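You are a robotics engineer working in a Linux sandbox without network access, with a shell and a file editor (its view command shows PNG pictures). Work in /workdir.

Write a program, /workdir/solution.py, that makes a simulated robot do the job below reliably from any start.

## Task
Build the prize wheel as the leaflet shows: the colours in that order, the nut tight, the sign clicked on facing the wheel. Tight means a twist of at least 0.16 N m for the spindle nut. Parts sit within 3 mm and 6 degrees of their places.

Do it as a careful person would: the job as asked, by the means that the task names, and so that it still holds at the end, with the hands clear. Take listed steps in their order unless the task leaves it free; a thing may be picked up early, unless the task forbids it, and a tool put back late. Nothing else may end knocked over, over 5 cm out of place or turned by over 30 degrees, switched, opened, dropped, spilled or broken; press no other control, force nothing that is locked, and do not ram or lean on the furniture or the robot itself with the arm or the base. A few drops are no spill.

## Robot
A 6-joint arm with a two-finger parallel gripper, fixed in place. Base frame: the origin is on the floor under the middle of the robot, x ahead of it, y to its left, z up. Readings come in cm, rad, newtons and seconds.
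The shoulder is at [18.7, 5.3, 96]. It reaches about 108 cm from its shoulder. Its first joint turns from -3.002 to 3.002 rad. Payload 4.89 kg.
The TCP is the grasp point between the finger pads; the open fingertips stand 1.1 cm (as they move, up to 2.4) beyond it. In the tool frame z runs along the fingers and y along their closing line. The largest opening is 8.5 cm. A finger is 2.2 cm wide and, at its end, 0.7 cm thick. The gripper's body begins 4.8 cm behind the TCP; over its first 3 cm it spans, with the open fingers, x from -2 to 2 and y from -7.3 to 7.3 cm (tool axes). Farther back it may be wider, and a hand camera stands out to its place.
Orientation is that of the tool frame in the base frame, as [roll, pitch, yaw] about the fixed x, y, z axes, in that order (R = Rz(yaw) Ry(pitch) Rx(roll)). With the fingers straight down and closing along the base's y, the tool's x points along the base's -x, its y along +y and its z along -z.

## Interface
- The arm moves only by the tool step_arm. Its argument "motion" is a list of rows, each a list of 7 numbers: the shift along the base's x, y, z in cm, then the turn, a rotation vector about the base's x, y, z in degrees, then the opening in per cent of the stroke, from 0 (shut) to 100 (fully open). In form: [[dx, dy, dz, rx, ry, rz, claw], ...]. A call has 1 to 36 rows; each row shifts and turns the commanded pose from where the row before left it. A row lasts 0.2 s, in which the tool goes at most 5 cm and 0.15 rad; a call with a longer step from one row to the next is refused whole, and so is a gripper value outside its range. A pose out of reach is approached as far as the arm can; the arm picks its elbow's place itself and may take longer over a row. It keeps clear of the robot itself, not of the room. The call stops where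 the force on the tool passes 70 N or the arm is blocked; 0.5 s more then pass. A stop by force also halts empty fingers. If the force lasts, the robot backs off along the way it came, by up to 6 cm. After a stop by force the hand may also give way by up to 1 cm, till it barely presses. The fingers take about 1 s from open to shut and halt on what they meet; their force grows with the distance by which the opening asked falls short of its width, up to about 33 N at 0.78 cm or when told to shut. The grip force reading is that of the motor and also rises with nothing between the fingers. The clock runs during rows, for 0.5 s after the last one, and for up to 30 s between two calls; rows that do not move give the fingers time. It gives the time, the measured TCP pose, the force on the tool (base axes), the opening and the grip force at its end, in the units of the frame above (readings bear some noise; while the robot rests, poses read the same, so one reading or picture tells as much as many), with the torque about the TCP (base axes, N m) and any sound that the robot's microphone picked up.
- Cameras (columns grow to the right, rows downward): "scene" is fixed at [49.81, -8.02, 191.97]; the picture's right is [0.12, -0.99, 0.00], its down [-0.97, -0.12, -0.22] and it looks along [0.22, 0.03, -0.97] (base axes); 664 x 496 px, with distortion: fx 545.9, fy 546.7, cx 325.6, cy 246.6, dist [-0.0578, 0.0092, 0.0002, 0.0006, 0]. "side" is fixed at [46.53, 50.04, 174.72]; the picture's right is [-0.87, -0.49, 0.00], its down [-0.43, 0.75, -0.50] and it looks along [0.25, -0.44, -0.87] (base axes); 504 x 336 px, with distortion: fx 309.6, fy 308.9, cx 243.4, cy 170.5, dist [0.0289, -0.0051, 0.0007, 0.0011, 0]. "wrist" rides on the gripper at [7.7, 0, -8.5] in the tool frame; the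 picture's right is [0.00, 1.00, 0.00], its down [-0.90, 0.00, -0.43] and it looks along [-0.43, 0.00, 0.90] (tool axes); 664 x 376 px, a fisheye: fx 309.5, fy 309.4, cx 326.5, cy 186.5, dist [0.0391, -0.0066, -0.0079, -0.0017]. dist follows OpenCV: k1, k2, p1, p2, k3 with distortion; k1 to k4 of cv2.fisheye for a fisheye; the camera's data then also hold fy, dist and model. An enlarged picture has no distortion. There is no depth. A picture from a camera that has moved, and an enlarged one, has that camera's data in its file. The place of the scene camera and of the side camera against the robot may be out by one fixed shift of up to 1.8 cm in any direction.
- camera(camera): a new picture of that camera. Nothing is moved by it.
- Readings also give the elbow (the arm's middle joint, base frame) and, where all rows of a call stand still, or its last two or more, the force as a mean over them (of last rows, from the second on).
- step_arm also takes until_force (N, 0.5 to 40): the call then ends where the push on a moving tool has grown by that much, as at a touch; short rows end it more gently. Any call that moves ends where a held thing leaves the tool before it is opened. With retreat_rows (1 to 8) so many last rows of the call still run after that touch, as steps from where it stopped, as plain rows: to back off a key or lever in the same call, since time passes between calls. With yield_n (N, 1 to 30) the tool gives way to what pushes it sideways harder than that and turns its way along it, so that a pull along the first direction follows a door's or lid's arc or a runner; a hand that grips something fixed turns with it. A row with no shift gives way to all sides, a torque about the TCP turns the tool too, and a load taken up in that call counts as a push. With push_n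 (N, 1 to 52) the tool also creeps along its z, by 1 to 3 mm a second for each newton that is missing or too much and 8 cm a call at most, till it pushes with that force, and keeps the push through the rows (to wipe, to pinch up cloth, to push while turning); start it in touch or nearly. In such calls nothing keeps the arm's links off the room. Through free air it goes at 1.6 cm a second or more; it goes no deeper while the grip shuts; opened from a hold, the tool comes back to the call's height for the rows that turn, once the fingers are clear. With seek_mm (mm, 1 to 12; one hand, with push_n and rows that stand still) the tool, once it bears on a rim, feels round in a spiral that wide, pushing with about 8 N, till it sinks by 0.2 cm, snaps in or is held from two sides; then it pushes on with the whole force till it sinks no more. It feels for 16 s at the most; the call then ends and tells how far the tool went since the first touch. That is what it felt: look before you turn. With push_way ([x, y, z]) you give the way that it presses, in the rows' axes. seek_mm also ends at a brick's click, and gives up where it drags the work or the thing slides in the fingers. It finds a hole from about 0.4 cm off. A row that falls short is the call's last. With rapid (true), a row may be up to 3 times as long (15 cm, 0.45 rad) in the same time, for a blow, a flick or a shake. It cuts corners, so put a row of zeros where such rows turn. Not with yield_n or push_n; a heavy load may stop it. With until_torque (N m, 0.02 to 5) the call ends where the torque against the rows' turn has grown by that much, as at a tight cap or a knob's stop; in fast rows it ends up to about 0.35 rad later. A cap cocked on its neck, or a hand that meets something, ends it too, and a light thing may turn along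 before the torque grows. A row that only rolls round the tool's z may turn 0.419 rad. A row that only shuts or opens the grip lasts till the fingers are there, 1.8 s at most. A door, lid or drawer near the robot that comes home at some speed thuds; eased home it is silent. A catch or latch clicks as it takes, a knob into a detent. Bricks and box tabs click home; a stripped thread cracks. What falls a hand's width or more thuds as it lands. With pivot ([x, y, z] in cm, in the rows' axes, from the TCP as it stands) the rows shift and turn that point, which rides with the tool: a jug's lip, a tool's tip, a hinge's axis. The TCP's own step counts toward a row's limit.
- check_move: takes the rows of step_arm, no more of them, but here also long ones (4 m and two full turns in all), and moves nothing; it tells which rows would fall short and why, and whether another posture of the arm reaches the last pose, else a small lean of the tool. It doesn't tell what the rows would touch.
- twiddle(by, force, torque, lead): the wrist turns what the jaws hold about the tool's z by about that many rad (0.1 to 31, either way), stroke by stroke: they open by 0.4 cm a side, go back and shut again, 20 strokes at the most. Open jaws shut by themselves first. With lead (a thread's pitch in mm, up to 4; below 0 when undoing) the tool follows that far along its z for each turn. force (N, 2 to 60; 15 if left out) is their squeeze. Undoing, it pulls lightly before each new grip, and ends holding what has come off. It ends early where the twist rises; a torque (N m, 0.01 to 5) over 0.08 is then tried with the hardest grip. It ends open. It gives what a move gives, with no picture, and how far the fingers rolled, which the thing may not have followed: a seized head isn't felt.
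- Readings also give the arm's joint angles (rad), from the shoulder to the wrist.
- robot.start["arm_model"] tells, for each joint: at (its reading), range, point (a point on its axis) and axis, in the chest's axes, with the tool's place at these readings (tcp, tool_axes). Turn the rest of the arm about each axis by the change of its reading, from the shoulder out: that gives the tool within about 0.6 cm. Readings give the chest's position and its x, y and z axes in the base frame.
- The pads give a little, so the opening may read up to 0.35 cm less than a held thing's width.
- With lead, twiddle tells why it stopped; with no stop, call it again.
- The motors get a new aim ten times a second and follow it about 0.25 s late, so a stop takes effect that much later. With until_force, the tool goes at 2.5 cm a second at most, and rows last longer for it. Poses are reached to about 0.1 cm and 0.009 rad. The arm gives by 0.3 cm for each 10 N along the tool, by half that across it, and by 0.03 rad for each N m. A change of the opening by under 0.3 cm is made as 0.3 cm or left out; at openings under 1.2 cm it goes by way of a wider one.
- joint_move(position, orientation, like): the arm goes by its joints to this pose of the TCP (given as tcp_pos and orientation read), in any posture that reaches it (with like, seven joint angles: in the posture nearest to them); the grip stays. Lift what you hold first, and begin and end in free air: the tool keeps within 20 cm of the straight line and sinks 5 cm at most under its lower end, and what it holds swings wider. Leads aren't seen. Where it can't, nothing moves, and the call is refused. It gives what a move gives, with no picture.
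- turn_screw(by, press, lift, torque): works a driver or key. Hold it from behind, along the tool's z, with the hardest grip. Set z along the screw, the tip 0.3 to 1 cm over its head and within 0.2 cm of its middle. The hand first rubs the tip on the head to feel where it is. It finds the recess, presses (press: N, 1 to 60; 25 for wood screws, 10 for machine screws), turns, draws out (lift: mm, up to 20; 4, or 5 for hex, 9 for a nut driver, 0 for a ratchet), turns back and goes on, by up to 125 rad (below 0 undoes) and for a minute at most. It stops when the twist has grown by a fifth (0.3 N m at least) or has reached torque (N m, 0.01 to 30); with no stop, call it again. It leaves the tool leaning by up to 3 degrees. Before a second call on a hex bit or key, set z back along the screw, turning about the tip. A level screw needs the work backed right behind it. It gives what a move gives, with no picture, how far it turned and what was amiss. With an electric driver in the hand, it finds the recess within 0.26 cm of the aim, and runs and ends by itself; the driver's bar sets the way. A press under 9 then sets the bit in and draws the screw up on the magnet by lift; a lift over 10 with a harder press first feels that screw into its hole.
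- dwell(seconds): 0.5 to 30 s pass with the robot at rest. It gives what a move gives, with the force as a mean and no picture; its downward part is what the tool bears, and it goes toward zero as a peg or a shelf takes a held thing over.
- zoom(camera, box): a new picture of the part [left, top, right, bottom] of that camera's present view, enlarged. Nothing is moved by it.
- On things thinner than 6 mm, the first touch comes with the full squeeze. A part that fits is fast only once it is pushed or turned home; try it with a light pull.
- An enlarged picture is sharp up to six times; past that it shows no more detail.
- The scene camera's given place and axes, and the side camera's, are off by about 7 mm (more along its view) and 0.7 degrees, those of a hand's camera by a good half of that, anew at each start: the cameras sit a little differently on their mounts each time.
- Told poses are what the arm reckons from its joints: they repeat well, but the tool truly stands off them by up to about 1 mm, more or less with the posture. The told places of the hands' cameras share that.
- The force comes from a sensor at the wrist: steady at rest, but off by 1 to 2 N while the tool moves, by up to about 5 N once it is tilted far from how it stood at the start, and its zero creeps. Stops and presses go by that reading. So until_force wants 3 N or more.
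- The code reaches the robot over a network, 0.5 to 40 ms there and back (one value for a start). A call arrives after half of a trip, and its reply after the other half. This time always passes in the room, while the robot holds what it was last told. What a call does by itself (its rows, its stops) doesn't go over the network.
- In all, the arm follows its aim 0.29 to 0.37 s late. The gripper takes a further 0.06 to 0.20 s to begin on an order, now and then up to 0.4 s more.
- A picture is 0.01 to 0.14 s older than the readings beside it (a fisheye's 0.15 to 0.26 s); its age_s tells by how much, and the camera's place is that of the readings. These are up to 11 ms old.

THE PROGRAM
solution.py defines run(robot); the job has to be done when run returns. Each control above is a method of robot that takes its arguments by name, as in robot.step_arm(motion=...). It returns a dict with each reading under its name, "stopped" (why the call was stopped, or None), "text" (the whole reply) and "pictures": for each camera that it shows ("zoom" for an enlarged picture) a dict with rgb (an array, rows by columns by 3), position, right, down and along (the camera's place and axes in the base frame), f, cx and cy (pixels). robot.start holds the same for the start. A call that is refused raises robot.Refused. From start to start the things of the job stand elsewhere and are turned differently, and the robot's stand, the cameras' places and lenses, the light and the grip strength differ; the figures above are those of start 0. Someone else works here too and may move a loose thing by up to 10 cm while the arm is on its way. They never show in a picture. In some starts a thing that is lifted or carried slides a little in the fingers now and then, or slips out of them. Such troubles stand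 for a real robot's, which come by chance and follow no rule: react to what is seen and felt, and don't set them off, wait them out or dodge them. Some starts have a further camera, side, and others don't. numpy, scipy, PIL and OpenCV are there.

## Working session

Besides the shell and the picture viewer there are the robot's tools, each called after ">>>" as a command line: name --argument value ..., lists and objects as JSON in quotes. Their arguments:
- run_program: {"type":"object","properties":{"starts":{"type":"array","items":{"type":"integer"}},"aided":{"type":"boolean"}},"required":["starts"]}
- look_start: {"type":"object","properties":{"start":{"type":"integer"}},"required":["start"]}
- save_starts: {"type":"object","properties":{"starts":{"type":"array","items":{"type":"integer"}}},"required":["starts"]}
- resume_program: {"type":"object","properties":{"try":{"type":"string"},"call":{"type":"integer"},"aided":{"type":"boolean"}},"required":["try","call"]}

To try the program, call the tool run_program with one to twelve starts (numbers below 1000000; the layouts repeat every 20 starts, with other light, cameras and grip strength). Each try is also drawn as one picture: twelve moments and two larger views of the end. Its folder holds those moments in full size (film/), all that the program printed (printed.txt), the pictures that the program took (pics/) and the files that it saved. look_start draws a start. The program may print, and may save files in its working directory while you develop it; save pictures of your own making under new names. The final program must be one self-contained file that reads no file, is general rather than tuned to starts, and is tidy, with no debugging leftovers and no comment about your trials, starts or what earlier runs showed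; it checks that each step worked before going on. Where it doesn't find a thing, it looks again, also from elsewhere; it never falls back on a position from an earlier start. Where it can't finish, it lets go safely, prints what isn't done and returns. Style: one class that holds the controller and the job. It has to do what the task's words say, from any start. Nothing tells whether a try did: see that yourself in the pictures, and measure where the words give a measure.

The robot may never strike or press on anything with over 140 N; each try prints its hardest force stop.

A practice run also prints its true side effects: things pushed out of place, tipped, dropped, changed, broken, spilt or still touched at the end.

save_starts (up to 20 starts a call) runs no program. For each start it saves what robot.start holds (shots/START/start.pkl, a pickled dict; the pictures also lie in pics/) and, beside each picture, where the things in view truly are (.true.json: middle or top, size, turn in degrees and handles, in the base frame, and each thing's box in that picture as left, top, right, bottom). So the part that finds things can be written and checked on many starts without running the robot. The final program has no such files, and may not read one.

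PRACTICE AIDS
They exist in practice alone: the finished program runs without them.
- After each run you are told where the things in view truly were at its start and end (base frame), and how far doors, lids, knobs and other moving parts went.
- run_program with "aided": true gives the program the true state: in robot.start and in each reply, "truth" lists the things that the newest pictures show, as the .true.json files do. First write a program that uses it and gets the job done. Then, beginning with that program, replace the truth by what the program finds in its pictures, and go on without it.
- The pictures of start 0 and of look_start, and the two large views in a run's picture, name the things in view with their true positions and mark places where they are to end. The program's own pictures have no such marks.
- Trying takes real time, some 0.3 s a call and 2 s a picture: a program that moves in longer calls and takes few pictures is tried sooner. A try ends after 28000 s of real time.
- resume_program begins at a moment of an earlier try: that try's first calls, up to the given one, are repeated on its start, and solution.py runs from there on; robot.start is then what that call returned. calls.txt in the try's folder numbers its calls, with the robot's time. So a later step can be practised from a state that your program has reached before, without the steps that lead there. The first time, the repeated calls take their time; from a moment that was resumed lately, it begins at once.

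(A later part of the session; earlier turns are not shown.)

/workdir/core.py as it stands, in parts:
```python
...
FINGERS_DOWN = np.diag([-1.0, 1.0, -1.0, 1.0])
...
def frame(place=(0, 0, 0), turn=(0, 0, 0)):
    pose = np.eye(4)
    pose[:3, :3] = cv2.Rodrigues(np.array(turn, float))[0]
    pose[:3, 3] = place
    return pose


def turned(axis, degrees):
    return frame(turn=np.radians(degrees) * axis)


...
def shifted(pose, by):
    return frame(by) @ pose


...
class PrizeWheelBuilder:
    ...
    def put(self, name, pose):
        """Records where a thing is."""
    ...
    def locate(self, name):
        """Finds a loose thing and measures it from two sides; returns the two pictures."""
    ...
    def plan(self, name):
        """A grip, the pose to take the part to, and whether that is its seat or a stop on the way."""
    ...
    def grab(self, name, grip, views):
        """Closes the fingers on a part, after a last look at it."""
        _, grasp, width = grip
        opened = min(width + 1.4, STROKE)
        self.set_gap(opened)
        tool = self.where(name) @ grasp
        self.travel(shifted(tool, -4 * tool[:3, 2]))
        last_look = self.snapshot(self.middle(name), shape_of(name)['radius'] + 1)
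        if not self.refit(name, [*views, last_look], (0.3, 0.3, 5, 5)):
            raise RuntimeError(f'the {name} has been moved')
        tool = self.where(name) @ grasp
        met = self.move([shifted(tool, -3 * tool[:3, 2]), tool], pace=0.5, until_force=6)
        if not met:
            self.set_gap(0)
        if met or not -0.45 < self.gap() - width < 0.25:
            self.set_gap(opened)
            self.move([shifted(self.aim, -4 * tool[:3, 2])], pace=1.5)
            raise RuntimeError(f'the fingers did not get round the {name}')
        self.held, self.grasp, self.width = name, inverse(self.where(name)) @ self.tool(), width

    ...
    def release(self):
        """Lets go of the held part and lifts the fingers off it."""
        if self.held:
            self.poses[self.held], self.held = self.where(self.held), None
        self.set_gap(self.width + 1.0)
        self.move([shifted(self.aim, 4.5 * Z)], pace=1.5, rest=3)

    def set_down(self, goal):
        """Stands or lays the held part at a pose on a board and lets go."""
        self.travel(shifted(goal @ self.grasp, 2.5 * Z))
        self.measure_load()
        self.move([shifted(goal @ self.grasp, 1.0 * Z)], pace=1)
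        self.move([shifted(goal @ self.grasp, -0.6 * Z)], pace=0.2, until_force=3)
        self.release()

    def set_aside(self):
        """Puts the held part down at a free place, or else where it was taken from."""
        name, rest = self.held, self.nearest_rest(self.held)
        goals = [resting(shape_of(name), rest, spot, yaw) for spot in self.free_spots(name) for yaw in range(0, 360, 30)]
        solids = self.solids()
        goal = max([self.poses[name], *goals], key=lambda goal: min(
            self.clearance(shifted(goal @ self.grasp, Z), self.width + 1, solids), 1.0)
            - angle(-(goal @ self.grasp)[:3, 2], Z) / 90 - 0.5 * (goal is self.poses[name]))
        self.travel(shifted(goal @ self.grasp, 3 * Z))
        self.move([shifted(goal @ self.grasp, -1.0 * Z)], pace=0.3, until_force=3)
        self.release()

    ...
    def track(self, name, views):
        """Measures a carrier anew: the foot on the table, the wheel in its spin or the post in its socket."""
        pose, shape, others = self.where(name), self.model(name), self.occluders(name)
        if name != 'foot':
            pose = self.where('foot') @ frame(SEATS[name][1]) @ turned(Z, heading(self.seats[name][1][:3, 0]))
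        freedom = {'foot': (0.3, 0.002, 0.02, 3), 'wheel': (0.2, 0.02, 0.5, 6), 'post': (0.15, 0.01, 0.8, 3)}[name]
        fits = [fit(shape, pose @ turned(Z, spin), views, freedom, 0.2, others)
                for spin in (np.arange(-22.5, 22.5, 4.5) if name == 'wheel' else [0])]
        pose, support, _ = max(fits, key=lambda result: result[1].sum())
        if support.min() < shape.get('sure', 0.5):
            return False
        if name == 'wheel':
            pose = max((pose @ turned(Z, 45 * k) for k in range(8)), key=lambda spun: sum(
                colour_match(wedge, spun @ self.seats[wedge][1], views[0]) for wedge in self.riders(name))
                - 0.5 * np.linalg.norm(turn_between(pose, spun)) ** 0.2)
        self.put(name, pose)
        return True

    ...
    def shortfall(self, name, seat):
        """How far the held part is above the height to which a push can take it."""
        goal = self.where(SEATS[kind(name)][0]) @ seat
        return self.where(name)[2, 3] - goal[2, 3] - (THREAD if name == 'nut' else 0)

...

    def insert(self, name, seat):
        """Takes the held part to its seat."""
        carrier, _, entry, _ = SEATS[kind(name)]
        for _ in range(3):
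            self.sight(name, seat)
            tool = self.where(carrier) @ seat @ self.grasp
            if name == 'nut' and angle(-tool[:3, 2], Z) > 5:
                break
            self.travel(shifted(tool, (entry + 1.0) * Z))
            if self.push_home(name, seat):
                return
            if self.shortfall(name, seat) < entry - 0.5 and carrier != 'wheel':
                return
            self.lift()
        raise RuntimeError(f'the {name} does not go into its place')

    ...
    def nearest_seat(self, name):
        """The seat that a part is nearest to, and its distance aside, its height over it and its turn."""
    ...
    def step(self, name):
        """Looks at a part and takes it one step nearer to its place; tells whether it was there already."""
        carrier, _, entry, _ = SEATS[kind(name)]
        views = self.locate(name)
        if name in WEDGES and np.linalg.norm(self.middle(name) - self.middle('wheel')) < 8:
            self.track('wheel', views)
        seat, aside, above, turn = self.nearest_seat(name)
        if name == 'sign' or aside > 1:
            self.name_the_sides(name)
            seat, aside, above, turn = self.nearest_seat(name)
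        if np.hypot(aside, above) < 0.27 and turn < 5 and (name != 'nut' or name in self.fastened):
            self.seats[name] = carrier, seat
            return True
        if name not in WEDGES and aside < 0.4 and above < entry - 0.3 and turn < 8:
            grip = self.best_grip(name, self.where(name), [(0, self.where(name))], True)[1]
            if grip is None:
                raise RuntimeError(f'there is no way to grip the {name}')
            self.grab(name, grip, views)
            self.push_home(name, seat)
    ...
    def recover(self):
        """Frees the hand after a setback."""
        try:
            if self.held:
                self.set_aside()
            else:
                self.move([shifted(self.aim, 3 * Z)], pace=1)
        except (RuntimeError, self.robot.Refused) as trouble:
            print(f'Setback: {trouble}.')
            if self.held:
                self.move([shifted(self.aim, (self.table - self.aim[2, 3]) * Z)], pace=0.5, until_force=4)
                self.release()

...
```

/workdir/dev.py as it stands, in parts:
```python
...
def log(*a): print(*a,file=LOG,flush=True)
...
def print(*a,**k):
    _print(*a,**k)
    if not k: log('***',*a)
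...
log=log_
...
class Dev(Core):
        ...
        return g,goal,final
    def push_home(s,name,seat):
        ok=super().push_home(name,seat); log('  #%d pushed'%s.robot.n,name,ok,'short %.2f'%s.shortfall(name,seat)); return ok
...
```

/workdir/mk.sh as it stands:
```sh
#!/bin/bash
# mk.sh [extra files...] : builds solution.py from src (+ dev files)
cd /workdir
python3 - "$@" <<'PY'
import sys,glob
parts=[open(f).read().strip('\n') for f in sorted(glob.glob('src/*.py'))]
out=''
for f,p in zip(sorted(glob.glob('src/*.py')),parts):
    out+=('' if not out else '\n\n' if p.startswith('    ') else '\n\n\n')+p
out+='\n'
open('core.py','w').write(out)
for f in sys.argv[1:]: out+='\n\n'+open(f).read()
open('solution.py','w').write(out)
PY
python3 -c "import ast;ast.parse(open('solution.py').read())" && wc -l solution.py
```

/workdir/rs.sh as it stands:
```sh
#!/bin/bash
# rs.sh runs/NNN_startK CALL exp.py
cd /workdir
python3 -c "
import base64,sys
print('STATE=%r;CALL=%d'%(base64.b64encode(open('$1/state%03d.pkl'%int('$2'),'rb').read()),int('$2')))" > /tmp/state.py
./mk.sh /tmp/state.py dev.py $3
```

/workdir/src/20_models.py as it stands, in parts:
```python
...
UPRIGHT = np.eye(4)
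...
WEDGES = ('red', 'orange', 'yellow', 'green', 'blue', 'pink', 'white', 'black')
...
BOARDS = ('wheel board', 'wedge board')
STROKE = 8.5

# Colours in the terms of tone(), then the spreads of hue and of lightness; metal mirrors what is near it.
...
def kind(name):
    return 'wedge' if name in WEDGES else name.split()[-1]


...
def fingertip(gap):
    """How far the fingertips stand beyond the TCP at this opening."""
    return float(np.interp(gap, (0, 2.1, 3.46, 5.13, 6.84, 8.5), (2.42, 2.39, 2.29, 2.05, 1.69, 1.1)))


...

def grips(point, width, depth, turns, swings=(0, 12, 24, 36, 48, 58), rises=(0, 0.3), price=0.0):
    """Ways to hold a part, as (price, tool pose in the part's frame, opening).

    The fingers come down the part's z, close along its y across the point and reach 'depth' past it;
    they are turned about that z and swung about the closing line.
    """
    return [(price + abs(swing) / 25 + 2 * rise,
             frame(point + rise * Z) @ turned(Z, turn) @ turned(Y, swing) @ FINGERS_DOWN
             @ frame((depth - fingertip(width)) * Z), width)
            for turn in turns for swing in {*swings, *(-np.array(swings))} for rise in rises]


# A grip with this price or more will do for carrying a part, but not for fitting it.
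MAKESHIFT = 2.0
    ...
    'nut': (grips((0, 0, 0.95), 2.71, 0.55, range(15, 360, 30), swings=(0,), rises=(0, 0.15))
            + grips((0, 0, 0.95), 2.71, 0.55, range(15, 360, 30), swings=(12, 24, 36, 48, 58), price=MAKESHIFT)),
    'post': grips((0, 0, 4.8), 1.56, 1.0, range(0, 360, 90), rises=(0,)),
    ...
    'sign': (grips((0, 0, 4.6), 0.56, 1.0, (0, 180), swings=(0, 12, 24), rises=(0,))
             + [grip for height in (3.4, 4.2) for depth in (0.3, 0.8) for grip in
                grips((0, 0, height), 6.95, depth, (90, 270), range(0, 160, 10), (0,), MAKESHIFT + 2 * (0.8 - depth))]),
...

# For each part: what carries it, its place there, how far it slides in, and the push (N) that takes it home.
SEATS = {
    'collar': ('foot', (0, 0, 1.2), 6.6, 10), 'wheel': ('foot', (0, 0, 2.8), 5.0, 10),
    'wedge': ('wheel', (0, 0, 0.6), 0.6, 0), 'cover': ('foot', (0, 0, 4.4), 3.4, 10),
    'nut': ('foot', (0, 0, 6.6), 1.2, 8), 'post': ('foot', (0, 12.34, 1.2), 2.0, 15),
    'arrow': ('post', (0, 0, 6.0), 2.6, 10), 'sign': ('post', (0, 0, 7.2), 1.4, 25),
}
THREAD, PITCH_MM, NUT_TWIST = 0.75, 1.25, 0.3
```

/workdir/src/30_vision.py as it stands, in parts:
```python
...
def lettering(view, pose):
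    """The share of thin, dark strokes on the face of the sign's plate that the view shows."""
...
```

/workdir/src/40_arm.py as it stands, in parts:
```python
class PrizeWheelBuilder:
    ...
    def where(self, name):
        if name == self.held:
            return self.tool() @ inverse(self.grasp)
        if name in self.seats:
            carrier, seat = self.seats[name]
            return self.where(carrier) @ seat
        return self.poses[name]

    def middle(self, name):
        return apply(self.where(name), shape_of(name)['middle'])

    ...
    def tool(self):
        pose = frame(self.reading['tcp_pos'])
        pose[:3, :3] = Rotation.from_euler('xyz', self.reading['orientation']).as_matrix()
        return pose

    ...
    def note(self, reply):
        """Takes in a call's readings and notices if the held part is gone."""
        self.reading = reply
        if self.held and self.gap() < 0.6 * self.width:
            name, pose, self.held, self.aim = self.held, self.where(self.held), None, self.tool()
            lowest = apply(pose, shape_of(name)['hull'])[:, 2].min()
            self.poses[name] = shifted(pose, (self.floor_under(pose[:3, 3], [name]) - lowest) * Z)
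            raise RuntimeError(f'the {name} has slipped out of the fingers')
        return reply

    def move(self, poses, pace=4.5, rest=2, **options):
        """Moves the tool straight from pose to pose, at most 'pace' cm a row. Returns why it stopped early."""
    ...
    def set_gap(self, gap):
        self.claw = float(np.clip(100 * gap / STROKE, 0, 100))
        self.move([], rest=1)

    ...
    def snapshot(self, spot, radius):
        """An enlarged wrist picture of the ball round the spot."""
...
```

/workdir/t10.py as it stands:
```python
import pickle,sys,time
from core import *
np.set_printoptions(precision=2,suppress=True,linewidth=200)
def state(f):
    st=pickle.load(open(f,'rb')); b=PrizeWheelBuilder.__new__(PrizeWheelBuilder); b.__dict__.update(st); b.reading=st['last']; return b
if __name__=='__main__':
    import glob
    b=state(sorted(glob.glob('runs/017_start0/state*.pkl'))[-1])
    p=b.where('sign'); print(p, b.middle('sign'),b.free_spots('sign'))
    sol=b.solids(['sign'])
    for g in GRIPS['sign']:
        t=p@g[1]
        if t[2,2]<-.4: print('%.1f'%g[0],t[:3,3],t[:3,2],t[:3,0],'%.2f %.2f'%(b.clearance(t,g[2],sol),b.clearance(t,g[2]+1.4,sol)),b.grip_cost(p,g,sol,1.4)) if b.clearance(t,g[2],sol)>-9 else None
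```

```bash
cd /workdir && cat > ed.py <<'E'
def sub(f,a,b,n=1):
    s=open(f).read(); assert a in s,(f,a); open(f,'w').write(s.replace(a,b,n))
def between(f,a,b,new):
    s=open(f).read(); i=s.index(a); j=s.index(b,i) if b else len(s); open(f,'w').write(s[:i]+new+s[j:])
G,M,V,A,F,H,J=['src/%s.py'%n for n in('10_geometry','20_models','30_vision','40_arm','50_find','60_handle','70_job')]
E
python3 - <<'E'
from ed import *
between(M,'def grips(','# A grip with this','''def grips(point, width, depth, turns, swings=(0, 12, 24, 36, 48, 56), rises=(0, 0.25), price=0.0, hold=UPRIGHT):
    """Ways to hold a part, as (price, tool pose in the part's frame, opening).

    The fingers come down the z of 'hold', close along its y across the point and reach 'depth' below it.
    They are turned about that z, and swung about the closing line through their lower corner.
    """
    result = []
    for turn, swing, rise in itertools.product(turns, {*swings, *(-np.array(swings))}, rises):
        corner = np.copysign(FINGER_WIDTH / 2, swing) * X
        pose = (frame(point) @ hold @ turned(Z, turn) @ frame(corner * max(1 - abs(swing) / 45, 0) + (rise - depth) * Z)
                @ turned(Y, swing) @ frame(fingertip(width) * Z - corner) @ FINGERS_DOWN)
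        result.append((price + abs(swing) / 25 + 2 * rise, pose, width))
    return result


''')
sub(M,"STROKE = 8.5\n","STROKE, FINGER_WIDTH = 8.5, 2.2\n")
sub(M,"swings=(12, 24, 36, 48, 58), price","swings=(12, 24, 36, 48, 56), price")
between(M,"             + [grip for height in (3.4","}\n\n# For each part",
"""             + [grip for height, price in ((3.2, MAKESHIFT), (2.5, MAKESHIFT + 1)) for side in (-90, 90) for grip in
                grips((0, 0, height), 6.95, 0.7, (90, 270), range(0, 61, 10), price=price, hold=turned(X, side))]),
""")
sub(H,"""        met = self.move([shifted(tool, -3 * tool[:3, 2]), tool], pace=0.5, until_force=6)
        if not met:
            self.set_gap(0)
""","""        if self.move([shifted(tool, -3 * tool[:3, 2]), tool], pace=0.5, until_force=6):
            self.move([shifted(self.aim, 0.15 * Z)])
        met = np.linalg.norm(self.aim[:3, 3] - tool[:3, 3]) > 0.45
        if not met:
            self.set_gap(0)
""")
E
./mk.sh; cat >> t10.py <<'E'
    t0=time.time(); g,goal,fin=b.plan('sign'); print(g,goal,fin,time.time()-t0)
    b.poses['sign']=goal
    t0=time.time(); g,goal,fin=b.plan('sign'); print(g,goal,fin,time.time()-t0,b.poses['sign']@g[1],goal@g[1])
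E
python3 t10.py
```

```text
1402 solution.py
[[-0.55  0.19  0.82 96.85]
 [ 0.84  0.12  0.53 33.62]
 [ 0.    0.97 -0.22 76.51]
 [ 0.    0.    0.    1.  ]] [99.28 35.21 75.84] [array([66.63, 31.98, 75.84]), array([ 66.62, -30.21,  75.85])]
3.6 [99.42 35.3  77.11] [ 0.38  0.25 -0.89] [0.75 0.49 0.45] 0.20 0.64 1.0632777656465355
4.1 [99.47 35.33 77.35] [ 0.38  0.25 -0.89] [0.75 0.49 0.45] 0.44 0.88 1.0633391939899337
4.0 [99.23 35.17 77.09] [ 0.5   0.33 -0.8 ] [0.67 0.44 0.6 ] 0.17 0.57 1.318884115649193
4.5 [99.28 35.2  77.34] [ 0.5   0.33 -0.8 ] [0.67 0.44 0.6 ] 0.42 0.81 1.3189462695564342
4.4 [98.94 34.99 77.04] [ 0.61  0.4  -0.68] [0.57 0.37 0.73] 0.17 0.51 1.5784209492592352
4.9 [98.99 35.02 77.29] [ 0.61  0.4  -0.68] [0.57 0.37 0.73] 0.42 0.75 1.5784813938099425
4.4 [98.94 34.99 77.04] [ 0.61  0.4  -0.68] [-0.57 -0.37 -0.73] -0.95 -0.95 inf
4.9 [98.99 35.02 77.29] [ 0.61  0.4  -0.68] [-0.57 -0.37 -0.73] -0.70 -0.70 inf
4.0 [99.23 35.17 77.09] [ 0.5   0.33 -0.8 ] [-0.67 -0.44 -0.6 ] 0.17 0.57 0.9309266038902557
4.5 [99.28 35.2  77.34] [ 0.5   0.33 -0.8 ] [-0.67 -0.44 -0.6 ] 0.42 0.81 0.9309191657844629
3.6 [99.42 35.3  77.11] [ 0.38  0.25 -0.89] [-0.75 -0.49 -0.45] 0.20 0.64 0.6816233101766628
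4.1 [99.47 35.33 77.35] [ 0.38  0.25 -0.89] [-0.75 -0.49 -0.45] 0.44 0.88 0.6816154635307148
4.6 [98.85 34.92 77.27] [ 0.38  0.25 -0.89] [0.75 0.49 0.45] 0.36 0.80 1.0625059217015878
5.1 [98.9  34.95 77.51] [ 0.38  0.25 -0.89] [0.75 0.49 0.45] 0.60 1.04 1.0625682450757057
5.0 [98.66 34.8  77.25] [ 0.5   0.33 -0.8 ] [0.67 0.44 0.6 ] 0.33 0.72 1.318103693496015
5.5 [98.71 34.83 77.49] [ 0.5   0.33 -0.8 ] [0.67 0.44 0.6 ] 0.57 0.97 1.3181668200855896
5.4 [98.37 34.61 77.2 ] [ 0.61  0.4  -0.68] [0.57 0.37 0.73] 0.33 0.39 1.5776623399700567
5.9 [98.42 34.64 77.44] [ 0.61  0.4  -0.68] [0.57 0.37 0.73] 0.57 0.62 1.5777238095340043
5.4 [98.37 34.61 77.2 ] [ 0.61  0.4  -0.68] [-0.57 -0.37 -0.73] -0.79 -0.79 inf
5.9 [98.42 34.64 77.44] [ 0.61  0.4  -0.68] [-0.57 -0.37 -0.73] -0.54 -0.54 inf
5.0 [98.66 34.8  77.25] [ 0.5   0.33 -0.8 ] [-0.67 -0.44 -0.6 ] 0.33 0.72 0.9310204669546015
5.5 [98.71 34.83 77.49] [ 0.5   0.33 -0.8 ] [-0.67 -0.44 -0.6 ] 0.57 0.97 0.9310128423177858
4.6 [98.85 34.92 77.27] [ 0.38  0.25 -0.89] [-0.75 -0.49 -0.45] 0.36 0.80 0.6817223706744152
5.1 [98.9  34.95 77.51] [ 0.38  0.25 -0.89] [-0.75 -0.49 -0.45] 0.60 1.04 0.6817143397322294
(np.float64(3.6), array([[ 0.  ,  1.  , -0.  ,  0.  ],
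       [-0.64, -0.  , -0.77,  1.27],
       [-0.77,  0.  ,  0.64,  2.86],
       [ 0.  ,  0.  ,  0.  ,  1.  ]]), 6.95) [[ 0.45  0.2   0.87 64.03]
 [ 0.89 -0.1  -0.44 33.29]
 [ 0.    0.97 -0.22 77.47]
 [ 0.    0.    0.    1.  ]] False 9.688196659088135
(3.6, array([[ 0.  ,  1.  ,  0.  , -0.  ],
       [ 0.64, -0.  , -0.77,  1.27],
       [-0.77,  0.  , -0.64,  3.54],
       [ 0.  ,  0.  ,  0.  ,  1.  ]]), 6.95) [[ 0.5  -0.87  0.   66.63]
 [ 0.87  0.5   0.   31.98]
 [ 0.    0.    1.   75.82]
 [ 0.    0.    0.    1.  ]] False 0.6714224815368652 [[-0.54  0.45 -0.71 67.36]
 [ 0.27  0.89  0.36 31.6 ]
 [ 0.8   0.   -0.6  77.91]
 [ 0.    0.    0.    1.  ]] [[-0.56  0.5   0.66 65.53]
 [ 0.32  0.87 -0.38 32.61]
 [-0.77  0.   -0.64 79.37]
 [ 0.    0.    0.    1.  ]]
```

```bash
cd /workdir && ./rs.sh runs/016_start0 316 e0.py
```

```text
1518 solution.py
```

>>> resume_program --try "016_start0" --call 316 --aided true

```text
start 0: the program ran to its end; ended at 1210 s after 160 calls; force stops 0; side effects: none; picture: runs/018_start0/film.png
truly, at the start (base frame, cm): prize wheel foot middle [79.9, -1.4, 78.9], turned -88.0 degrees; bearing collar middle [59.4, 31.1, 76.3], turned -130.0 degrees; spinning wheel middle [78.3, 24.7, 77.4], turned -90.0 degrees; red prize wedge middle [75.0, -41.0, 77.3], turned -96.0 degrees; white prize wedge middle [86.4, -23.0, 77.1], turned -59.0 degrees; blue prize wedge middle [65.2, -36.2, 77.3], turned -90.0 degrees; yellow prize wedge middle [85.2, -44.1, 77.3], turned -90.0 degrees; green prize wedge middle [72.0, -54.7, 76.4], turned -111.0 degrees; pink prize wedge middle [85.2, -36.2, 77.3], turned -90.0 degrees; black prize wedge middle [75.1, -24.5, 77.3], turned -148.0 degrees; orange prize wedge middle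 [65.2, -28.3, 77.3], turned -90.0 degrees; hub cover middle [75.4, 47.1, 76.0], turned 43.0 degrees; pointer post middle [67.0, 16.4, 80.2], turned -90.0 degrees; pointer arrow middle [68.7, -15.5, 75.6], turned 98.0 degrees; spindle nut middle [61.1, 4.3, 75.7], turned -71.0 degrees; prize wheel sign middle [99.3, 35.2, 76.0], turned 123.0 degrees
truly, at the end (base frame, cm): prize wheel foot middle [79.9, -1.4, 78.9], turned -88.0 degrees; spinning wheel middle [77.0, -1.5, 79.3], turned -92.0 degrees; red prize wedge middle [77.2, 4.2, 79.8], turned -2.0 degrees; white prize wedge middle [81.1, 2.4, 79.8], turned -47.0 degrees; blue prize wedge middle [82.6, -1.7, 79.8], turned -92.0 degrees; yellow prize wedge middle [80.9, -5.7, 79.8], turned -137.0 degrees; green prize wedge middle [76.8, -7.1, 79.8], turned 178.0 degrees; pink prize wedge middle [72.9, -5.3, 79.8], turned 133.0 degrees; black prize wedge middle [71.3, -1.3, 79.8], turned 89.0 degrees; orange prize wedge middle [73.2, 2.6, 79.8], turned 43.0 degrees; hub cover middle [77.0, -1.4, 80.4], turned 8.0 degrees; pointer post middle [89.4, -1.0, 80.5], turned -89.0 degrees; pointer arrow middle [87.4, -1.0, 82.7], turned -89.0 degrees; spindle nut middle [77.0, -1.5, 82.4], turned -98.0 degrees; prize wheel sign middle [89.4, -1.0, 86.6], turned -92.0 degrees
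Not done: not fitted: sign.
```

```bash
cd /workdir && cat runs/018_start0/log.txt | head -80
```

```text
#316 step sign t=770
  #320 located sign 0.87 [99.3 35.2 75.9] err [ 0.    0.02 -0.14] tilt 103.0/103 
  plan sign False price 3.60 width 6.95 tool tilt 27 -> 27  10.1s [64.03 33.29 77.47]
  #328 load sign [0.74 0.87] moved [-0.01 -0.04 -0.03] [-0.3  0.  -0.5] err [ 0.   -0.02 -0.08] tilt 103.0/103
   #330 step until_force=3 p [66.84 31.93 78.01] f [ 1.7 -1.5  0.8] gap 6.99 | stopped in row 8: force
#332 step sign t=810
  #336 located sign 0.89 [66.7 32.  76.8] err [-0.05  0.   -0.12] tilt 103.0/103 
  plan sign False price 3.60 width 6.95 tool tilt 53 -> 50  0.7s [66.63 31.98 75.82]
  #344 load sign [0.55 0.88] moved [-0.08  0.06 -0.12] [-0.2 -0.5  1.1] err [-0.01 -0.05 -0.1 ] tilt 0.4/0
   #346 step until_force=3 p [65.63 32.57 79.53] f [ 2.8 -0.7  0.9] gap 6.99 | stopped in row 8: force
#348 step sign t=844
  #352 located sign 0.87 [66.6 31.9 79. ] err [ 0.   -0.07  0.05] tilt 0.4/0 
  lettering 0.000 yaw 59 true 59.0
  #362 load sign [0.76 0.88] moved [ 0.02 -0.04 -0.  ] [0.  0.3 0. ] err [-0.03  0.01 -0.  ] tilt 2.3/3
  #363 track post True [0.77] moved [0.02 0.08 0.23] [ 0.1  0.4 -0.5] err [-0.12  0.08 -0.1 ] tilt 1.8/0
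   #365 step until_force=5 p [89.27 -0.72 89.67] f [ 0.8 -0.3 -1.2] gap 0.61 | stopped in row 10: force
   #366 step push_n=25 seek_mm=3 p [89.2  -0.57 89.61] f [ 0.9 -4.1  8.1] gap 0.61 | the tool went since the first touch: [-0.1, 0.14, -0.03]
   #367 step push_n=25 seek_mm=3 p [89.13 -0.44 89.57] f [ 1.6 -3.8  8.1] gap 0.61 | the tool went since the first touch: [-0.05, 0.14, -0.03]
   #368 step push_n=25 seek_mm=3 p [89.15 -0.28 89.55] f [ 0.4 -6.2  7.8] gap 0.61 | the tool went since the first touch: [0.0, 0.12, -0.02]
  #368 pushed sign True short 0.22
#370 step sign t=934
  #374 located sign 0.89 [89.3 -1.1 86.5] err [-0.06 -0.07 -0.11] tilt 0.2/0 aside 0.24 above 0.18 turn 1.8
  lettering 0.253 yaw -91 true -91.0
   #382 step until_force=5 p [89.35 -1.08 89.5 ] f [ 0.4 -0.4  0.5] gap 0.61 | stopped in row 3: force
   #383 step push_n=25 seek_mm=3 p [89.21 -0.91 89.46] f [ 0.8 -3.5  7. ] gap 0.61 | the tool went since the first touch: [-0.12, 0.16, -0.02]
  #383 pushed sign True short 0.12
#385 step sign t=974
  #389 located sign 0.89 [89.3 -1.1 86.5] err [ 0.03 -0.07 -0.09] tilt 0.2/0 aside 0.25 above 0.19 turn 1.7
  lettering 0.253 yaw -92 true -92.0
   #397 step until_force=5 p [89.37 -1.08 89.5 ] f [ 0.8 -0.9  1.1] gap 0.61 | stopped in row 3: force
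   #398 step push_n=25 seek_mm=3 p [89.34 -0.92 89.46] f [-0.1 -3.3  6.2] gap 0.61 | the tool went since the first touch: [-0.05, 0.16, -0.01]
  #398 pushed sign True short 0.13
#400 step sign t=1015
  #404 located sign 0.90 [89.3 -1.1 86.5] err [ 0.03 -0.07 -0.09] tilt 0.1/0 aside 0.24 above 0.19 turn 1.8
  lettering 0.255 yaw -92 true -92.0
   #412 step until_force=5 p [89.34 -1.05 89.51] f [ 1.  -1.4  0.4] gap 0.61 | stopped in row 3: force
   #413 step push_n=25 seek_mm=3 p [89.32 -0.92 89.49] f [-0.2 -4.2  8.1] gap 0.61 | the tool went since the first touch: [-0.03, 0.14, -0.02]
   #414 step push_n=25 seek_mm=3 p [89.26 -0.78 89.43] f [ 0.5 -3.7  7.4] gap 0.61 | the tool went since the first touch: [-0.03, 0.12, -0.02]
  #414 pushed sign True short 0.10
#416 step sign t=1073
  #420 located sign 0.89 [89.4 -1.1 86.4] err [-0.02 -0.08 -0.19] tilt 0.2/0 aside 0.27 above 0.10 turn 1.7
  lettering 0.257 yaw -92 true -92.0
   #428 step until_force=5 p [89.37 -1.1  89.49] f [ 0.5 -0.7  0.4] gap 0.61 | stopped in row 3: force
   #429 step push_n=25 seek_mm=3 p [89.31 -0.93 89.46] f [ 0.5 -3.8  8.6] gap 0.61 | the tool went since the first touch: [-0.08, 0.17, -0.01]
  #429 pushed sign True short 0.12
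#431 step sign t=1114
  #435 located sign 0.88 [89.3 -1.1 86.4] err [ 0.05 -0.08 -0.16] tilt 0.2/0 aside 0.25 above 0.13 turn 1.7
  lettering 0.255 yaw -92 true -92.0
   #443 step until_force=5 p [89.39 -1.1  89.5 ] f [ 0.1 -1.1  1.4] gap 0.61 | stopped in row 3: force
  #443 pushed sign True short 0.13
#445 step sign t=1136
  #449 located sign 0.90 [89.4 -1.1 86.4] err [ 0.05 -0.08 -0.16] tilt 0.2/0 aside 0.26 above 0.12 turn 1.7
  lettering 0.252 yaw -92 true -92.0
   #457 step until_force=5 p [89.35 -1.05 89.45] f [ 0.9 -1.6  1.3] gap 0.61 | stopped in row 3: force
   #458 step push_n=25 seek_mm=3 p [89.22 -0.95 89.41] f [ 1.7 -3.4  7.1] gap 0.61 | the tool went since the first touch: [-0.12, 0.11, -0.01]
  #458 pushed sign True short 0.14
#460 step sign t=1177
  #464 located sign 0.90 [89.4 -1.1 86.4] err [-0.04 -0.06 -0.17] tilt 0.2/0 aside 0.24 above 0.12 turn 1.7
  lettering 0.251 yaw -92 true -92.0
   #472 step until_force=5 p [89.37 -1.03 89.42] f [ 0.3 -1.1  0.3] gap 0.61 | stopped in row 3: force
  #472 pushed sign True short 0.11
*** Not done: not fitted: sign.
```

```bash
cd /workdir && python3 - <<'E'
from ed import *
sub(H,"'post': (0.15, 0.01, 0.8, 3)","'post': (0.15, 0.003, 0.03, 3)")
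E
cat > e4.py <<'E'
def ph(s,name,seat):
    s.move([shifted(s.aim,-1*Z)],pace=.3,until_force=5)
    for f in (8,12,16,20,25,30,35):
        s.move([shifted(s.aim,-(.3+.05*f)*Z)],pace=.15,until_force=f,rest=0)
        log('short',s.shortfall(name,seat),s.reading.keys() if f==8 else '')
        s.snapshot(s.middle(name),6); log(s.robot.truth['sign'])
    s.release(); v=s.locate('sign'); s.track('post',v); log(s.nearest_seat('sign')[1:])
    raise SystemExit
Dev.push_home=ph
_run=run
def run(robot):
    try: _run(robot)
    except SystemExit: pass
E
./rs.sh runs/018_start0 370 e4.py
```

```text
1530 solution.py
```

>>> resume_program --try "018_start0" --call 370 --aided true

```text
start 0: the program ran to its end; ended at 988 s after 36 calls; force stops 1, the hardest at 72 N; side effects: none; picture: runs/019_start0/film.png
truly, at the start (base frame, cm): prize wheel foot middle [79.9, -1.4, 78.9], turned -88.0 degrees; bearing collar middle [59.4, 31.1, 76.3], turned -130.0 degrees; spinning wheel middle [78.3, 24.7, 77.4], turned -90.0 degrees; red prize wedge middle [75.0, -41.0, 77.3], turned -96.0 degrees; white prize wedge middle [86.4, -23.0, 77.1], turned -59.0 degrees; blue prize wedge middle [65.2, -36.2, 77.3], turned -90.0 degrees; yellow prize wedge middle [85.2, -44.1, 77.3], turned -90.0 degrees; green prize wedge middle [72.0, -54.7, 76.4], turned -111.0 degrees; pink prize wedge middle [85.2, -36.2, 77.3], turned -90.0 degrees; black prize wedge middle [75.1, -24.5, 77.3], turned -148.0 degrees; orange prize wedge middle [65.2, -28.3, 77.3], turned -90.0 degrees; hub cover middle [75.4, 47.1, 76.0], turned 43.0 degrees; pointer post middle [67.0, 16.4, 80.2], turned -90.0 degrees; pointer arrow middle [68.7, -15.5, 75.6], turned 98.0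 degrees; spindle nut middle [61.1, 4.3, 75.7], turned -71.0 degrees; prize wheel sign middle [99.3, 35.2, 76.0], turned 123.0 degrees
truly, at the end (base frame, cm): prize wheel foot middle [79.9, -1.4, 78.9], turned -88.0 degrees; spinning wheel middle [77.0, -1.5, 79.3], turned -92.0 degrees; red prize wedge middle [77.2, 4.2, 79.8], turned -2.0 degrees; white prize wedge middle [81.1, 2.4, 79.8], turned -47.0 degrees; blue prize wedge middle [82.6, -1.7, 79.8], turned -92.0 degrees; yellow prize wedge middle [80.9, -5.7, 79.8], turned -137.0 degrees; green prize wedge middle [76.8, -7.1, 79.8], turned 178.0 degrees; pink prize wedge middle [72.9, -5.3, 79.8], turned 133.0 degrees; black prize wedge middle [71.3, -1.3, 79.8], turned 89.0 degrees; orange prize wedge middle [73.2, 2.6, 79.8], turned 43.0 degrees; hub cover middle [77.0, -1.4, 80.4], turned 8.0 degrees; pointer post middle [89.4, -1.1, 80.5], turned -88.0 degrees; pointer arrow middle [87.4, -1.1, 82.8], turned -88.0 degrees; spindle nut middle [77.0, -1.5, 82.4], turned -98.0 degrees; prize wheel sign middle [89.4, -1.1, 86.4], turned -91.0 degrees; prize wheel leaflet middle [109.7, -4.9, 88.3], turned -91.0 degrees
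```

```bash
cd /workdir && cat runs/019_start0/log.txt | head -80
```

```text
#370 step sign t=934
  #374 located sign 0.88 [89.4 -1.1 86.4] err [-0.03 -0.08 -0.18] tilt 0.2/0 aside 0.26 above 0.11 turn 1.8
  lettering 0.252 yaw -92 true -91.0
   #382 step until_force=5 p [89.34 -1.11 89.49] f [-0.1 -0.2  0.9] gap 0.61 | stopped in row 3: force
   #383 step until_force=8 p [89.35 -1.11 89.49] f [ 0.  -0.2  1.3] gap 0.61 | stopped in row 5: force
short 0.14852575261613765 dict_keys(['stopped', 'text', 'clock', 'tcp_pos', 'orientation', 'ft_force', 'torque', 'finger_gap', 'finger_force', 'joint angles', 'elbow', "joints allow a turn about the tool's z of", 'chest position', 'chest axes', 'stopped in row 5', 'truth', 'pictures'])
{'name': 'prize wheel sign', 'centre': [89.4, -1.0, 86.6], 'size': [7.0, 2.5, 6.0], 'yaw': -92.0, 'tilt': 0, 'foot_top_z': [83.6, 89.6]}
   #385 step until_force=12 p [89.38 -1.12 89.49] f [-0.1 -0.3  2. ] gap 0.61 | stopped in row 7: force
short 0.14852575261613765 
{'name': 'prize wheel sign', 'centre': [89.4, -1.0, 86.6], 'size': [7.0, 2.5, 6.0], 'yaw': -92.0, 'tilt': 0, 'foot_top_z': [83.6, 89.6]}
   #387 step until_force=16 p [89.39 -1.13 89.48] f [ 0.1 -0.6  2.1] gap 0.61 | stopped in row 8: force
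short 0.13852575261614675 
{'name': 'prize wheel sign', 'centre': [89.4, -1.0, 86.6], 'size': [7.0, 2.5, 6.0], 'yaw': -92.0, 'tilt': 0, 'foot_top_z': [83.5, 89.6]}
   #389 step until_force=20 p [89.42 -1.12 89.34] f [-1.5 -0.3 22.1] gap 0.61 | heard: snap
short -0.001467774011572942 
{'name': 'prize wheel sign', 'centre': [89.4, -1.1, 86.4], 'size': [7.0, 2.5, 6.0], 'yaw': -92.0, 'tilt': 0, 'foot_top_z': [83.4, 89.4]}
   #391 step until_force=25 p [89.39 -1.15 88.35] f [-2.2 -1.4 32.7] gap 0.61 | 
short -0.9914902944992292 
{'name': 'prize wheel sign', 'centre': [89.4, -1.1, 86.4], 'size': [7.0, 2.5, 6.0], 'yaw': -91.0, 'tilt': 0, 'foot_top_z': [83.4, 89.4]}
   #393 step until_force=30 p [89.42 -1.13 87.79] f [-4.6 -1.1 53.9] gap 0.61 | 
short -1.551437223712199 
{'name': 'prize wheel sign', 'centre': [89.4, -1.1, 86.4], 'size': [7.0, 2.5, 6.0], 'yaw': -91.0, 'tilt': 0, 'foot_top_z': [83.4, 89.4]}
   #395 step until_force=35 p [89.5  -1.14 87.82] f [-3.2 -1.3  6.8] gap 0.61 | stops so far: 1, the hardest at 72 N stopped in row 8: the force on the tool passed its limit at 72 N (the readings are from after the stop); the commanded pose is now the measured one
short -1.5213788983408705 
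{'name': 'prize wheel sign', 'centre': [89.5, -1.1, 86.4], 'size': [7.0, 2.5, 6.0], 'yaw': -91.0, 'tilt': 1, 'foot_top_z': [83.4, 89.4]}
   #397 step  p [89.47 -1.13 87.84] f [ 0.5 -1.2 -0.2] gap 1.6 | stops so far: 1, the hardest at 72 N
   #398 step  p [89.6  -1.11 92.06] f [ 0.6 -0.8 -1. ] gap 1.6 | stops so far: 1, the hardest at 72 N
   #399 step  p [92.61 -2.59 97.78] f [ 0.4 -0.6  0.1] gap 1.6 | stops so far: 1, the hardest at 72 N
   #401 step  p [89.83 -1.11 95.64] f [ 1.5 -1.7  0.2] gap 1.6 | stops so far: 1, the hardest at 72 N
   #403 step  p [ 86.17  -1.02 110.18] f [ 1.1 -1.6 -0.1] gap 1.6 | stops so far: 1, the hardest at 72 N
  #404 recognise sign True [89.49 -1.1  84.79] 12 err [ 0.2  -0.05 -1.09] tilt 7.9/0
   #405 step  p [89.92 -1.15 96.12] f [ 1.4 -1.3  0.4] gap 1.6 | stops so far: 1, the hardest at 72 N
  #406 located sign 0.90 [89.3 -1.1 86.4] err [-0.06 -0.01 -0.01] tilt 0.3/0 aside 0.28 above 0.08 turn 1.9
  #406 track post True [0.78 0.87] moved [-0.07  0.11  0.  ] [ 1.8 -0.1  1.7] err [-0.2   0.05 -0.1 ] tilt 0.0/0
(np.float64(0.15687134586158477), np.float64(0.07774990202817555), np.float64(1.2334878127725355))
```

```bash
cd /workdir && python3 - <<'E'
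from ed import *
between(H,"    def push_home(","    def insert(",'''    def press(self, depth, force, pace=0.3):
        """Moves down by up to 'depth', till the push has grown to the force."""
        return self.move([shifted(self.aim, -depth * Z)], pace=pace, rest=1, until_force=force)

    def push_home(self, name, seat):
        """Pushes the held part down into its seat, feeling for the hole where it bears on a rim."""
        push, slack = SEATS[kind(name)][3], 0.4 if name == 'sign' else 0.15
        self.press(self.shortfall(name, seat) + 0.4, 5)
        for feeling in (False, True, False, True, True) if push else ():
            if self.shortfall(name, seat) < slack:
                break
            if feeling:
                self.move([], rest=3, push_n=push, seek_mm=3, push_way=[0, 0, -1])
            else:
                self.press(self.shortfall(name, seat) + 0.7, push, 0.2)
        if self.shortfall(name, seat) > slack + 0.12:
            return False
        for force in CLICK_PUSHES if name == 'sign' else ():
            if name not in self.fastened:
                self.press(2.8, force, 0.15)
        self.put(name, self.where(SEATS[kind(name)][0]) @ seat @ frame(THREAD * (name == 'nut') * Z))
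        return True

''')
sub(H,"        self.move([shifted(goal @ self.grasp, -0.6 * Z)], pace=0.2, until_force=3)\n","        self.press(1.6, 3, 0.2)\n")
sub(H,"        self.move([shifted(goal @ self.grasp, -1.0 * Z)], pace=0.3, until_force=3)\n","        self.press(4, 3)\n")
sub(J,"self.move([shifted(self.aim, (self.table - self.aim[2, 3]) * Z)], pace=0.5, until_force=4)","self.press(self.aim[2, 3] - self.table, 4, 0.5)")
sub(M,"THREAD, PITCH_MM, NUT_TWIST = 0.75, 1.25, 0.3","THREAD, PITCH_MM, NUT_TWIST = 0.75, 1.25, 0.3\nCLICK_PUSHES = (27, 38)")
sub(M,"(0, 12.34, 1.2), 2.0, 15)","(0, 12.34, 1.2), 2.0, 12)")
sub(M,"(0, 0, 7.2), 1.4, 25)","(0, 0, 7.2), 1.4, 10)")
sub(A,"""        self.reading = reply
        if self.held and""","""        self.reading = reply
        if self.held == 'sign' and 'snap' in str(reply.get('heard')):
            self.fastened.add('sign')
        if self.held and""")
sub(A,'''readings and notices if the held part is gone.''','''readings; notices the sign's click and a part that has left the fingers.''')
sub(J,"(name != 'nut' or name in self.fastened)","(name in self.fastened or name not in ('nut', 'sign'))")
sub(J,"""        if name in WEDGES and np.linalg.norm(self.middle(name) - self.middle('wheel')) < 8:
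            self.track('wheel', views)
""","""        if carrier != 'foot' and np.linalg.norm(self.middle(name) - self.middle(carrier)) < 8:
            self.track(carrier, views)
""")
E
./mk.sh dev.py
```

```text
1528 solution.py
```

>>> run_program --starts '[1,2,4]' --aided true

```text
start 1: the program ran to its end; ended at 494 s after 289 calls; force stops 0; side effects: none; picture: runs/020_start1/film.png
truly, at the start (base frame, cm): prize wheel foot middle [66.4, 0.4, 78.9], turned -91.0 degrees; bearing collar middle [61.7, 51.1, 75.8], turned 115.0 degrees; spinning wheel middle [63.4, 27.3, 77.4], turned -86.0 degrees; red prize wedge middle [60.2, -31.2, 77.3], turned -90.0 degrees; white prize wedge middle [68.0, -13.9, 76.4], turned 95.0 degrees; blue prize wedge middle [47.8, -24.6, 77.3], turned 36.0 degrees; yellow prize wedge middle [84.1, -38.0, 76.4], turned 142.0 degrees; green prize wedge middle [50.9, -48.1, 76.4], turned 155.0 degrees; pink prize wedge middle [70.2, -31.2, 77.3], turned -90.0 degrees; black prize wedge middle [47.0, -9.3, 76.4], turned -99.0 degrees; orange prize wedge middle [45.0, 6.3, 76.4], turned 10.0 degrees; hub cover middle [45.2, 39.5, 76.6], turned 166.0 degrees; pointer post middle [52.7, 18.2, 80.2], turned -86.0 degrees; pointer arrow middle [61.4, -39.4, 76.5], turned 89.0 degrees; spindle nut middle [65.0, 44.7, 75.7], turned 106.0 degrees; prize wheel sign middle [75.9, 41.5, 76.2], turned 2.0 degrees
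truly, at the end (base frame, cm): prize wheel foot middle [66.4, 0.4, 78.9], turned -91.0 degrees; bearing collar middle [63.5, 0.4, 77.0], turned 53.0 degrees; spinning wheel middle [63.4, 0.4, 79.3], turned -91.0 degrees; red prize wedge middle [69.1, 0.3, 79.8], turned -92.0 degrees; white prize wedge middle [68.0, -13.9, 76.4], turned 95.0 degrees; blue prize wedge middle [47.8, -24.6, 77.3], turned 36.0 degrees; yellow prize wedge middle [84.1, -38.0, 76.4], turned 142.0 degrees; green prize wedge middle [50.9, -48.1, 76.4], turned 155.0 degrees; pink prize wedge middle [70.2, -31.2, 77.3], turned -90.0 degrees; black prize wedge middle [47.0, -9.3, 76.4], turned -99.0 degrees; orange prize wedge middle [45.0, 6.3, 76.4], turned 10.0 degrees; hub cover middle [45.2, 39.5, 76.6], turned 166.0 degrees; pointer post middle [52.7, 18.2, 80.2], turned -86.0 degrees; pointer arrow middle [61.4, -39.4, 76.5], turned 89.0 degrees; spindle nut middle [65.0, 44.7, 75.7], turned 106.0 degrees; prize wheel sign middle [75.9, 41.5, 76.2], turned 2.0 degrees
Setback: the red does not go into its place.
Setback: the red does not go into its place.
Setback: the red has been moved.
Setback: the red does not go into its place.
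Not done: not fitted: red, white, blue, yellow, green, pink, black, orange, cover, nut, post, arrow, sign.

start 2: the program ran to its end; ended at 978 s after 407 calls; force stops 0; side effects: none; picture: runs/020_start2/film.png
truly, at the start (base frame, cm): prize wheel foot middle [70.0, 0.1, 78.9], turned -79.0 degrees; bearing collar middle [52.4, 13.3, 75.8], turned 0.0 degrees; spinning wheel middle [68.3, 29.7, 77.4], turned -90.0 degrees; red prize wedge middle [63.1, -29.9, 77.3], turned -90.0 degrees; white prize wedge middle [74.6, -17.7, 77.3], turned -11.0 degrees; blue prize wedge middle [51.2, -36.0, 77.3], turned 93.0 degrees; yellow prize wedge middle [81.6, -39.6, 76.7], turned 6.0 degrees; green prize wedge middle [63.2, -37.8, 77.3], turned -90.0 degrees; pink prize wedge middle [73.1, -29.8, 77.3], turned -90.0 degrees; black prize wedge middle [50.4, -6.4, 76.4], turned -131.0 degrees; orange prize wedge middle [52.9, -19.1, 77.3], turned 101.0 degrees; hub cover middle [52.1, 5.6, 76.0], turned 17.0 degrees; pointer post middle [57.0, 21.4, 80.2], turned -90.0 degrees; pointer arrow middle [62.9, -48.5, 75.6], turned 79.0 degrees; spindle nut middle [62.0, 52.5, 75.7], turned -46.0 degrees; prize wheel sign middle [78.7, 39.5, 78.9], turned -90.0 degrees
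truly, at the end (base frame, cm): prize wheel foot middle [70.0, 0.1, 78.9], turned -79.0 degrees; bearing collar middle [67.1, -0.5, 77.0], turned -26.0 degrees; spinning wheel middle [67.2, -0.5, 79.3], turned -78.0 degrees; red prize wedge middle [72.8, 0.6, 79.8], turned -78.0 degrees; white prize wedge middle [72.0, -3.7, 79.8], turned -123.0 degrees; blue prize wedge middle [68.4, -6.0, 79.8], turned -168.0 degrees; yellow prize wedge middle [64.1, -5.2, 79.8], turned 147.0 degrees; green prize wedge middle [61.7, -1.6, 79.8], turned 102.0 degrees; pink prize wedge middle [62.5, 2.6, 79.8], turned 57.0 degrees; black prize wedge middle [66.1, 5.1, 79.8], turned 12.0 degrees; orange prize wedge middle [70.3, 4.2, 79.8], turned -33.0 degrees; hub cover middle [67.2, -0.4, 80.4], turned 12.0 degrees; pointer post middle [79.4, 1.8, 80.5], turned -80.0 degrees; pointer arrow middle [77.4, 1.5, 82.8], turned -81.0 degrees; spindle nut middle [67.2, -0.5, 82.4], turned -80.0 degrees; prize wheel sign middle [79.4, 1.8, 86.4], turned -81.0 degrees
Setback: the pink has slipped out of the fingers.
Setback: the pink has slipped out of the fingers.
Setback: the nut has been moved.
The prize wheel is built.

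start 4: the program ran to its end; ended at 955 s after 404 calls; force stops 0; side effects: none; picture: runs/020_start4/film.png
truly, at the start (base frame, cm): prize wheel foot middle [62.9, 1.9, 78.9], turned 1.0 degrees; bearing collar middle [46.4, 9.8, 75.8], turned -87.0 degrees; spinning wheel middle [58.3, 29.7, 77.4], turned -90.0 degrees; red prize wedge middle [54.7, -33.7, 77.3], turned -82.0 degrees; white prize wedge middle [67.8, -17.4, 77.1], turned 179.0 degrees; blue prize wedge middle [40.7, -11.6, 76.4], turned 49.0 degrees; yellow prize wedge middle [65.1, -38.8, 77.3], turned -87.0 degrees; green prize wedge middle [44.0, -51.5, 76.4], turned -84.0 degrees; pink prize wedge middle [64.7, -30.9, 77.3], turned -87.0 degrees; black prize wedge middle [54.2, -23.5, 77.3], turned -87.0 degrees; orange prize wedge middle [42.5, -25.8, 77.3], turned -2.0 degrees; hub cover middle [42.7, 42.1, 76.9], turned -55.0 degrees; pointer post middle [47.0, 21.4, 80.2], turned -90.0 degrees; pointer arrow middle [44.4, -38.4, 76.5], turned -120.0 degrees; spindle nut middle [50.1, -5.6, 75.7], turned 10.0 degrees; prize wheel sign middle [66.0, 43.8, 76.3], turned -179.0 degrees
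truly, at the end (base frame, cm): prize wheel foot middle [62.9, 1.9, 78.9], turned 1.0 degrees; bearing collar middle [62.9, -1.0, 77.0], turned -92.0 degrees; spinning wheel middle [63.0, -1.0, 79.3], turned 3.0 degrees; red prize wedge middle [62.7, 4.7, 79.8], turned 3.0 degrees; white prize wedge middle [66.8, 3.2, 79.8], turned -42.0 degrees; blue prize wedge middle [68.6, -0.7, 79.8], turned -87.0 degrees; yellow prize wedge middle [67.2, -4.8, 79.8], turned -132.0 degrees; green prize wedge middle [63.3, -6.7, 79.8], turned -177.0 degrees; pink prize wedge middle [59.1, -5.2, 79.8], turned 138.0 degrees; black prize wedge middle [57.4, -1.3, 79.8], turned 93.0 degrees; orange prize wedge middle [58.8, 2.7, 79.8], turned 48.0 degrees; hub cover middle [62.9, -1.0, 80.4], turned -101.0 degrees; pointer post middle [62.7, 11.4, 80.5], turned -88.0 degrees; pointer arrow middle [62.8, 9.4, 82.8], turned 2.0 degrees; spindle nut middle [62.9, -1.0, 82.4], turned 1.0 degrees; prize wheel sign middle [62.7, 11.4, 86.4], turned 1.0 degrees
The prize wheel is built.
```

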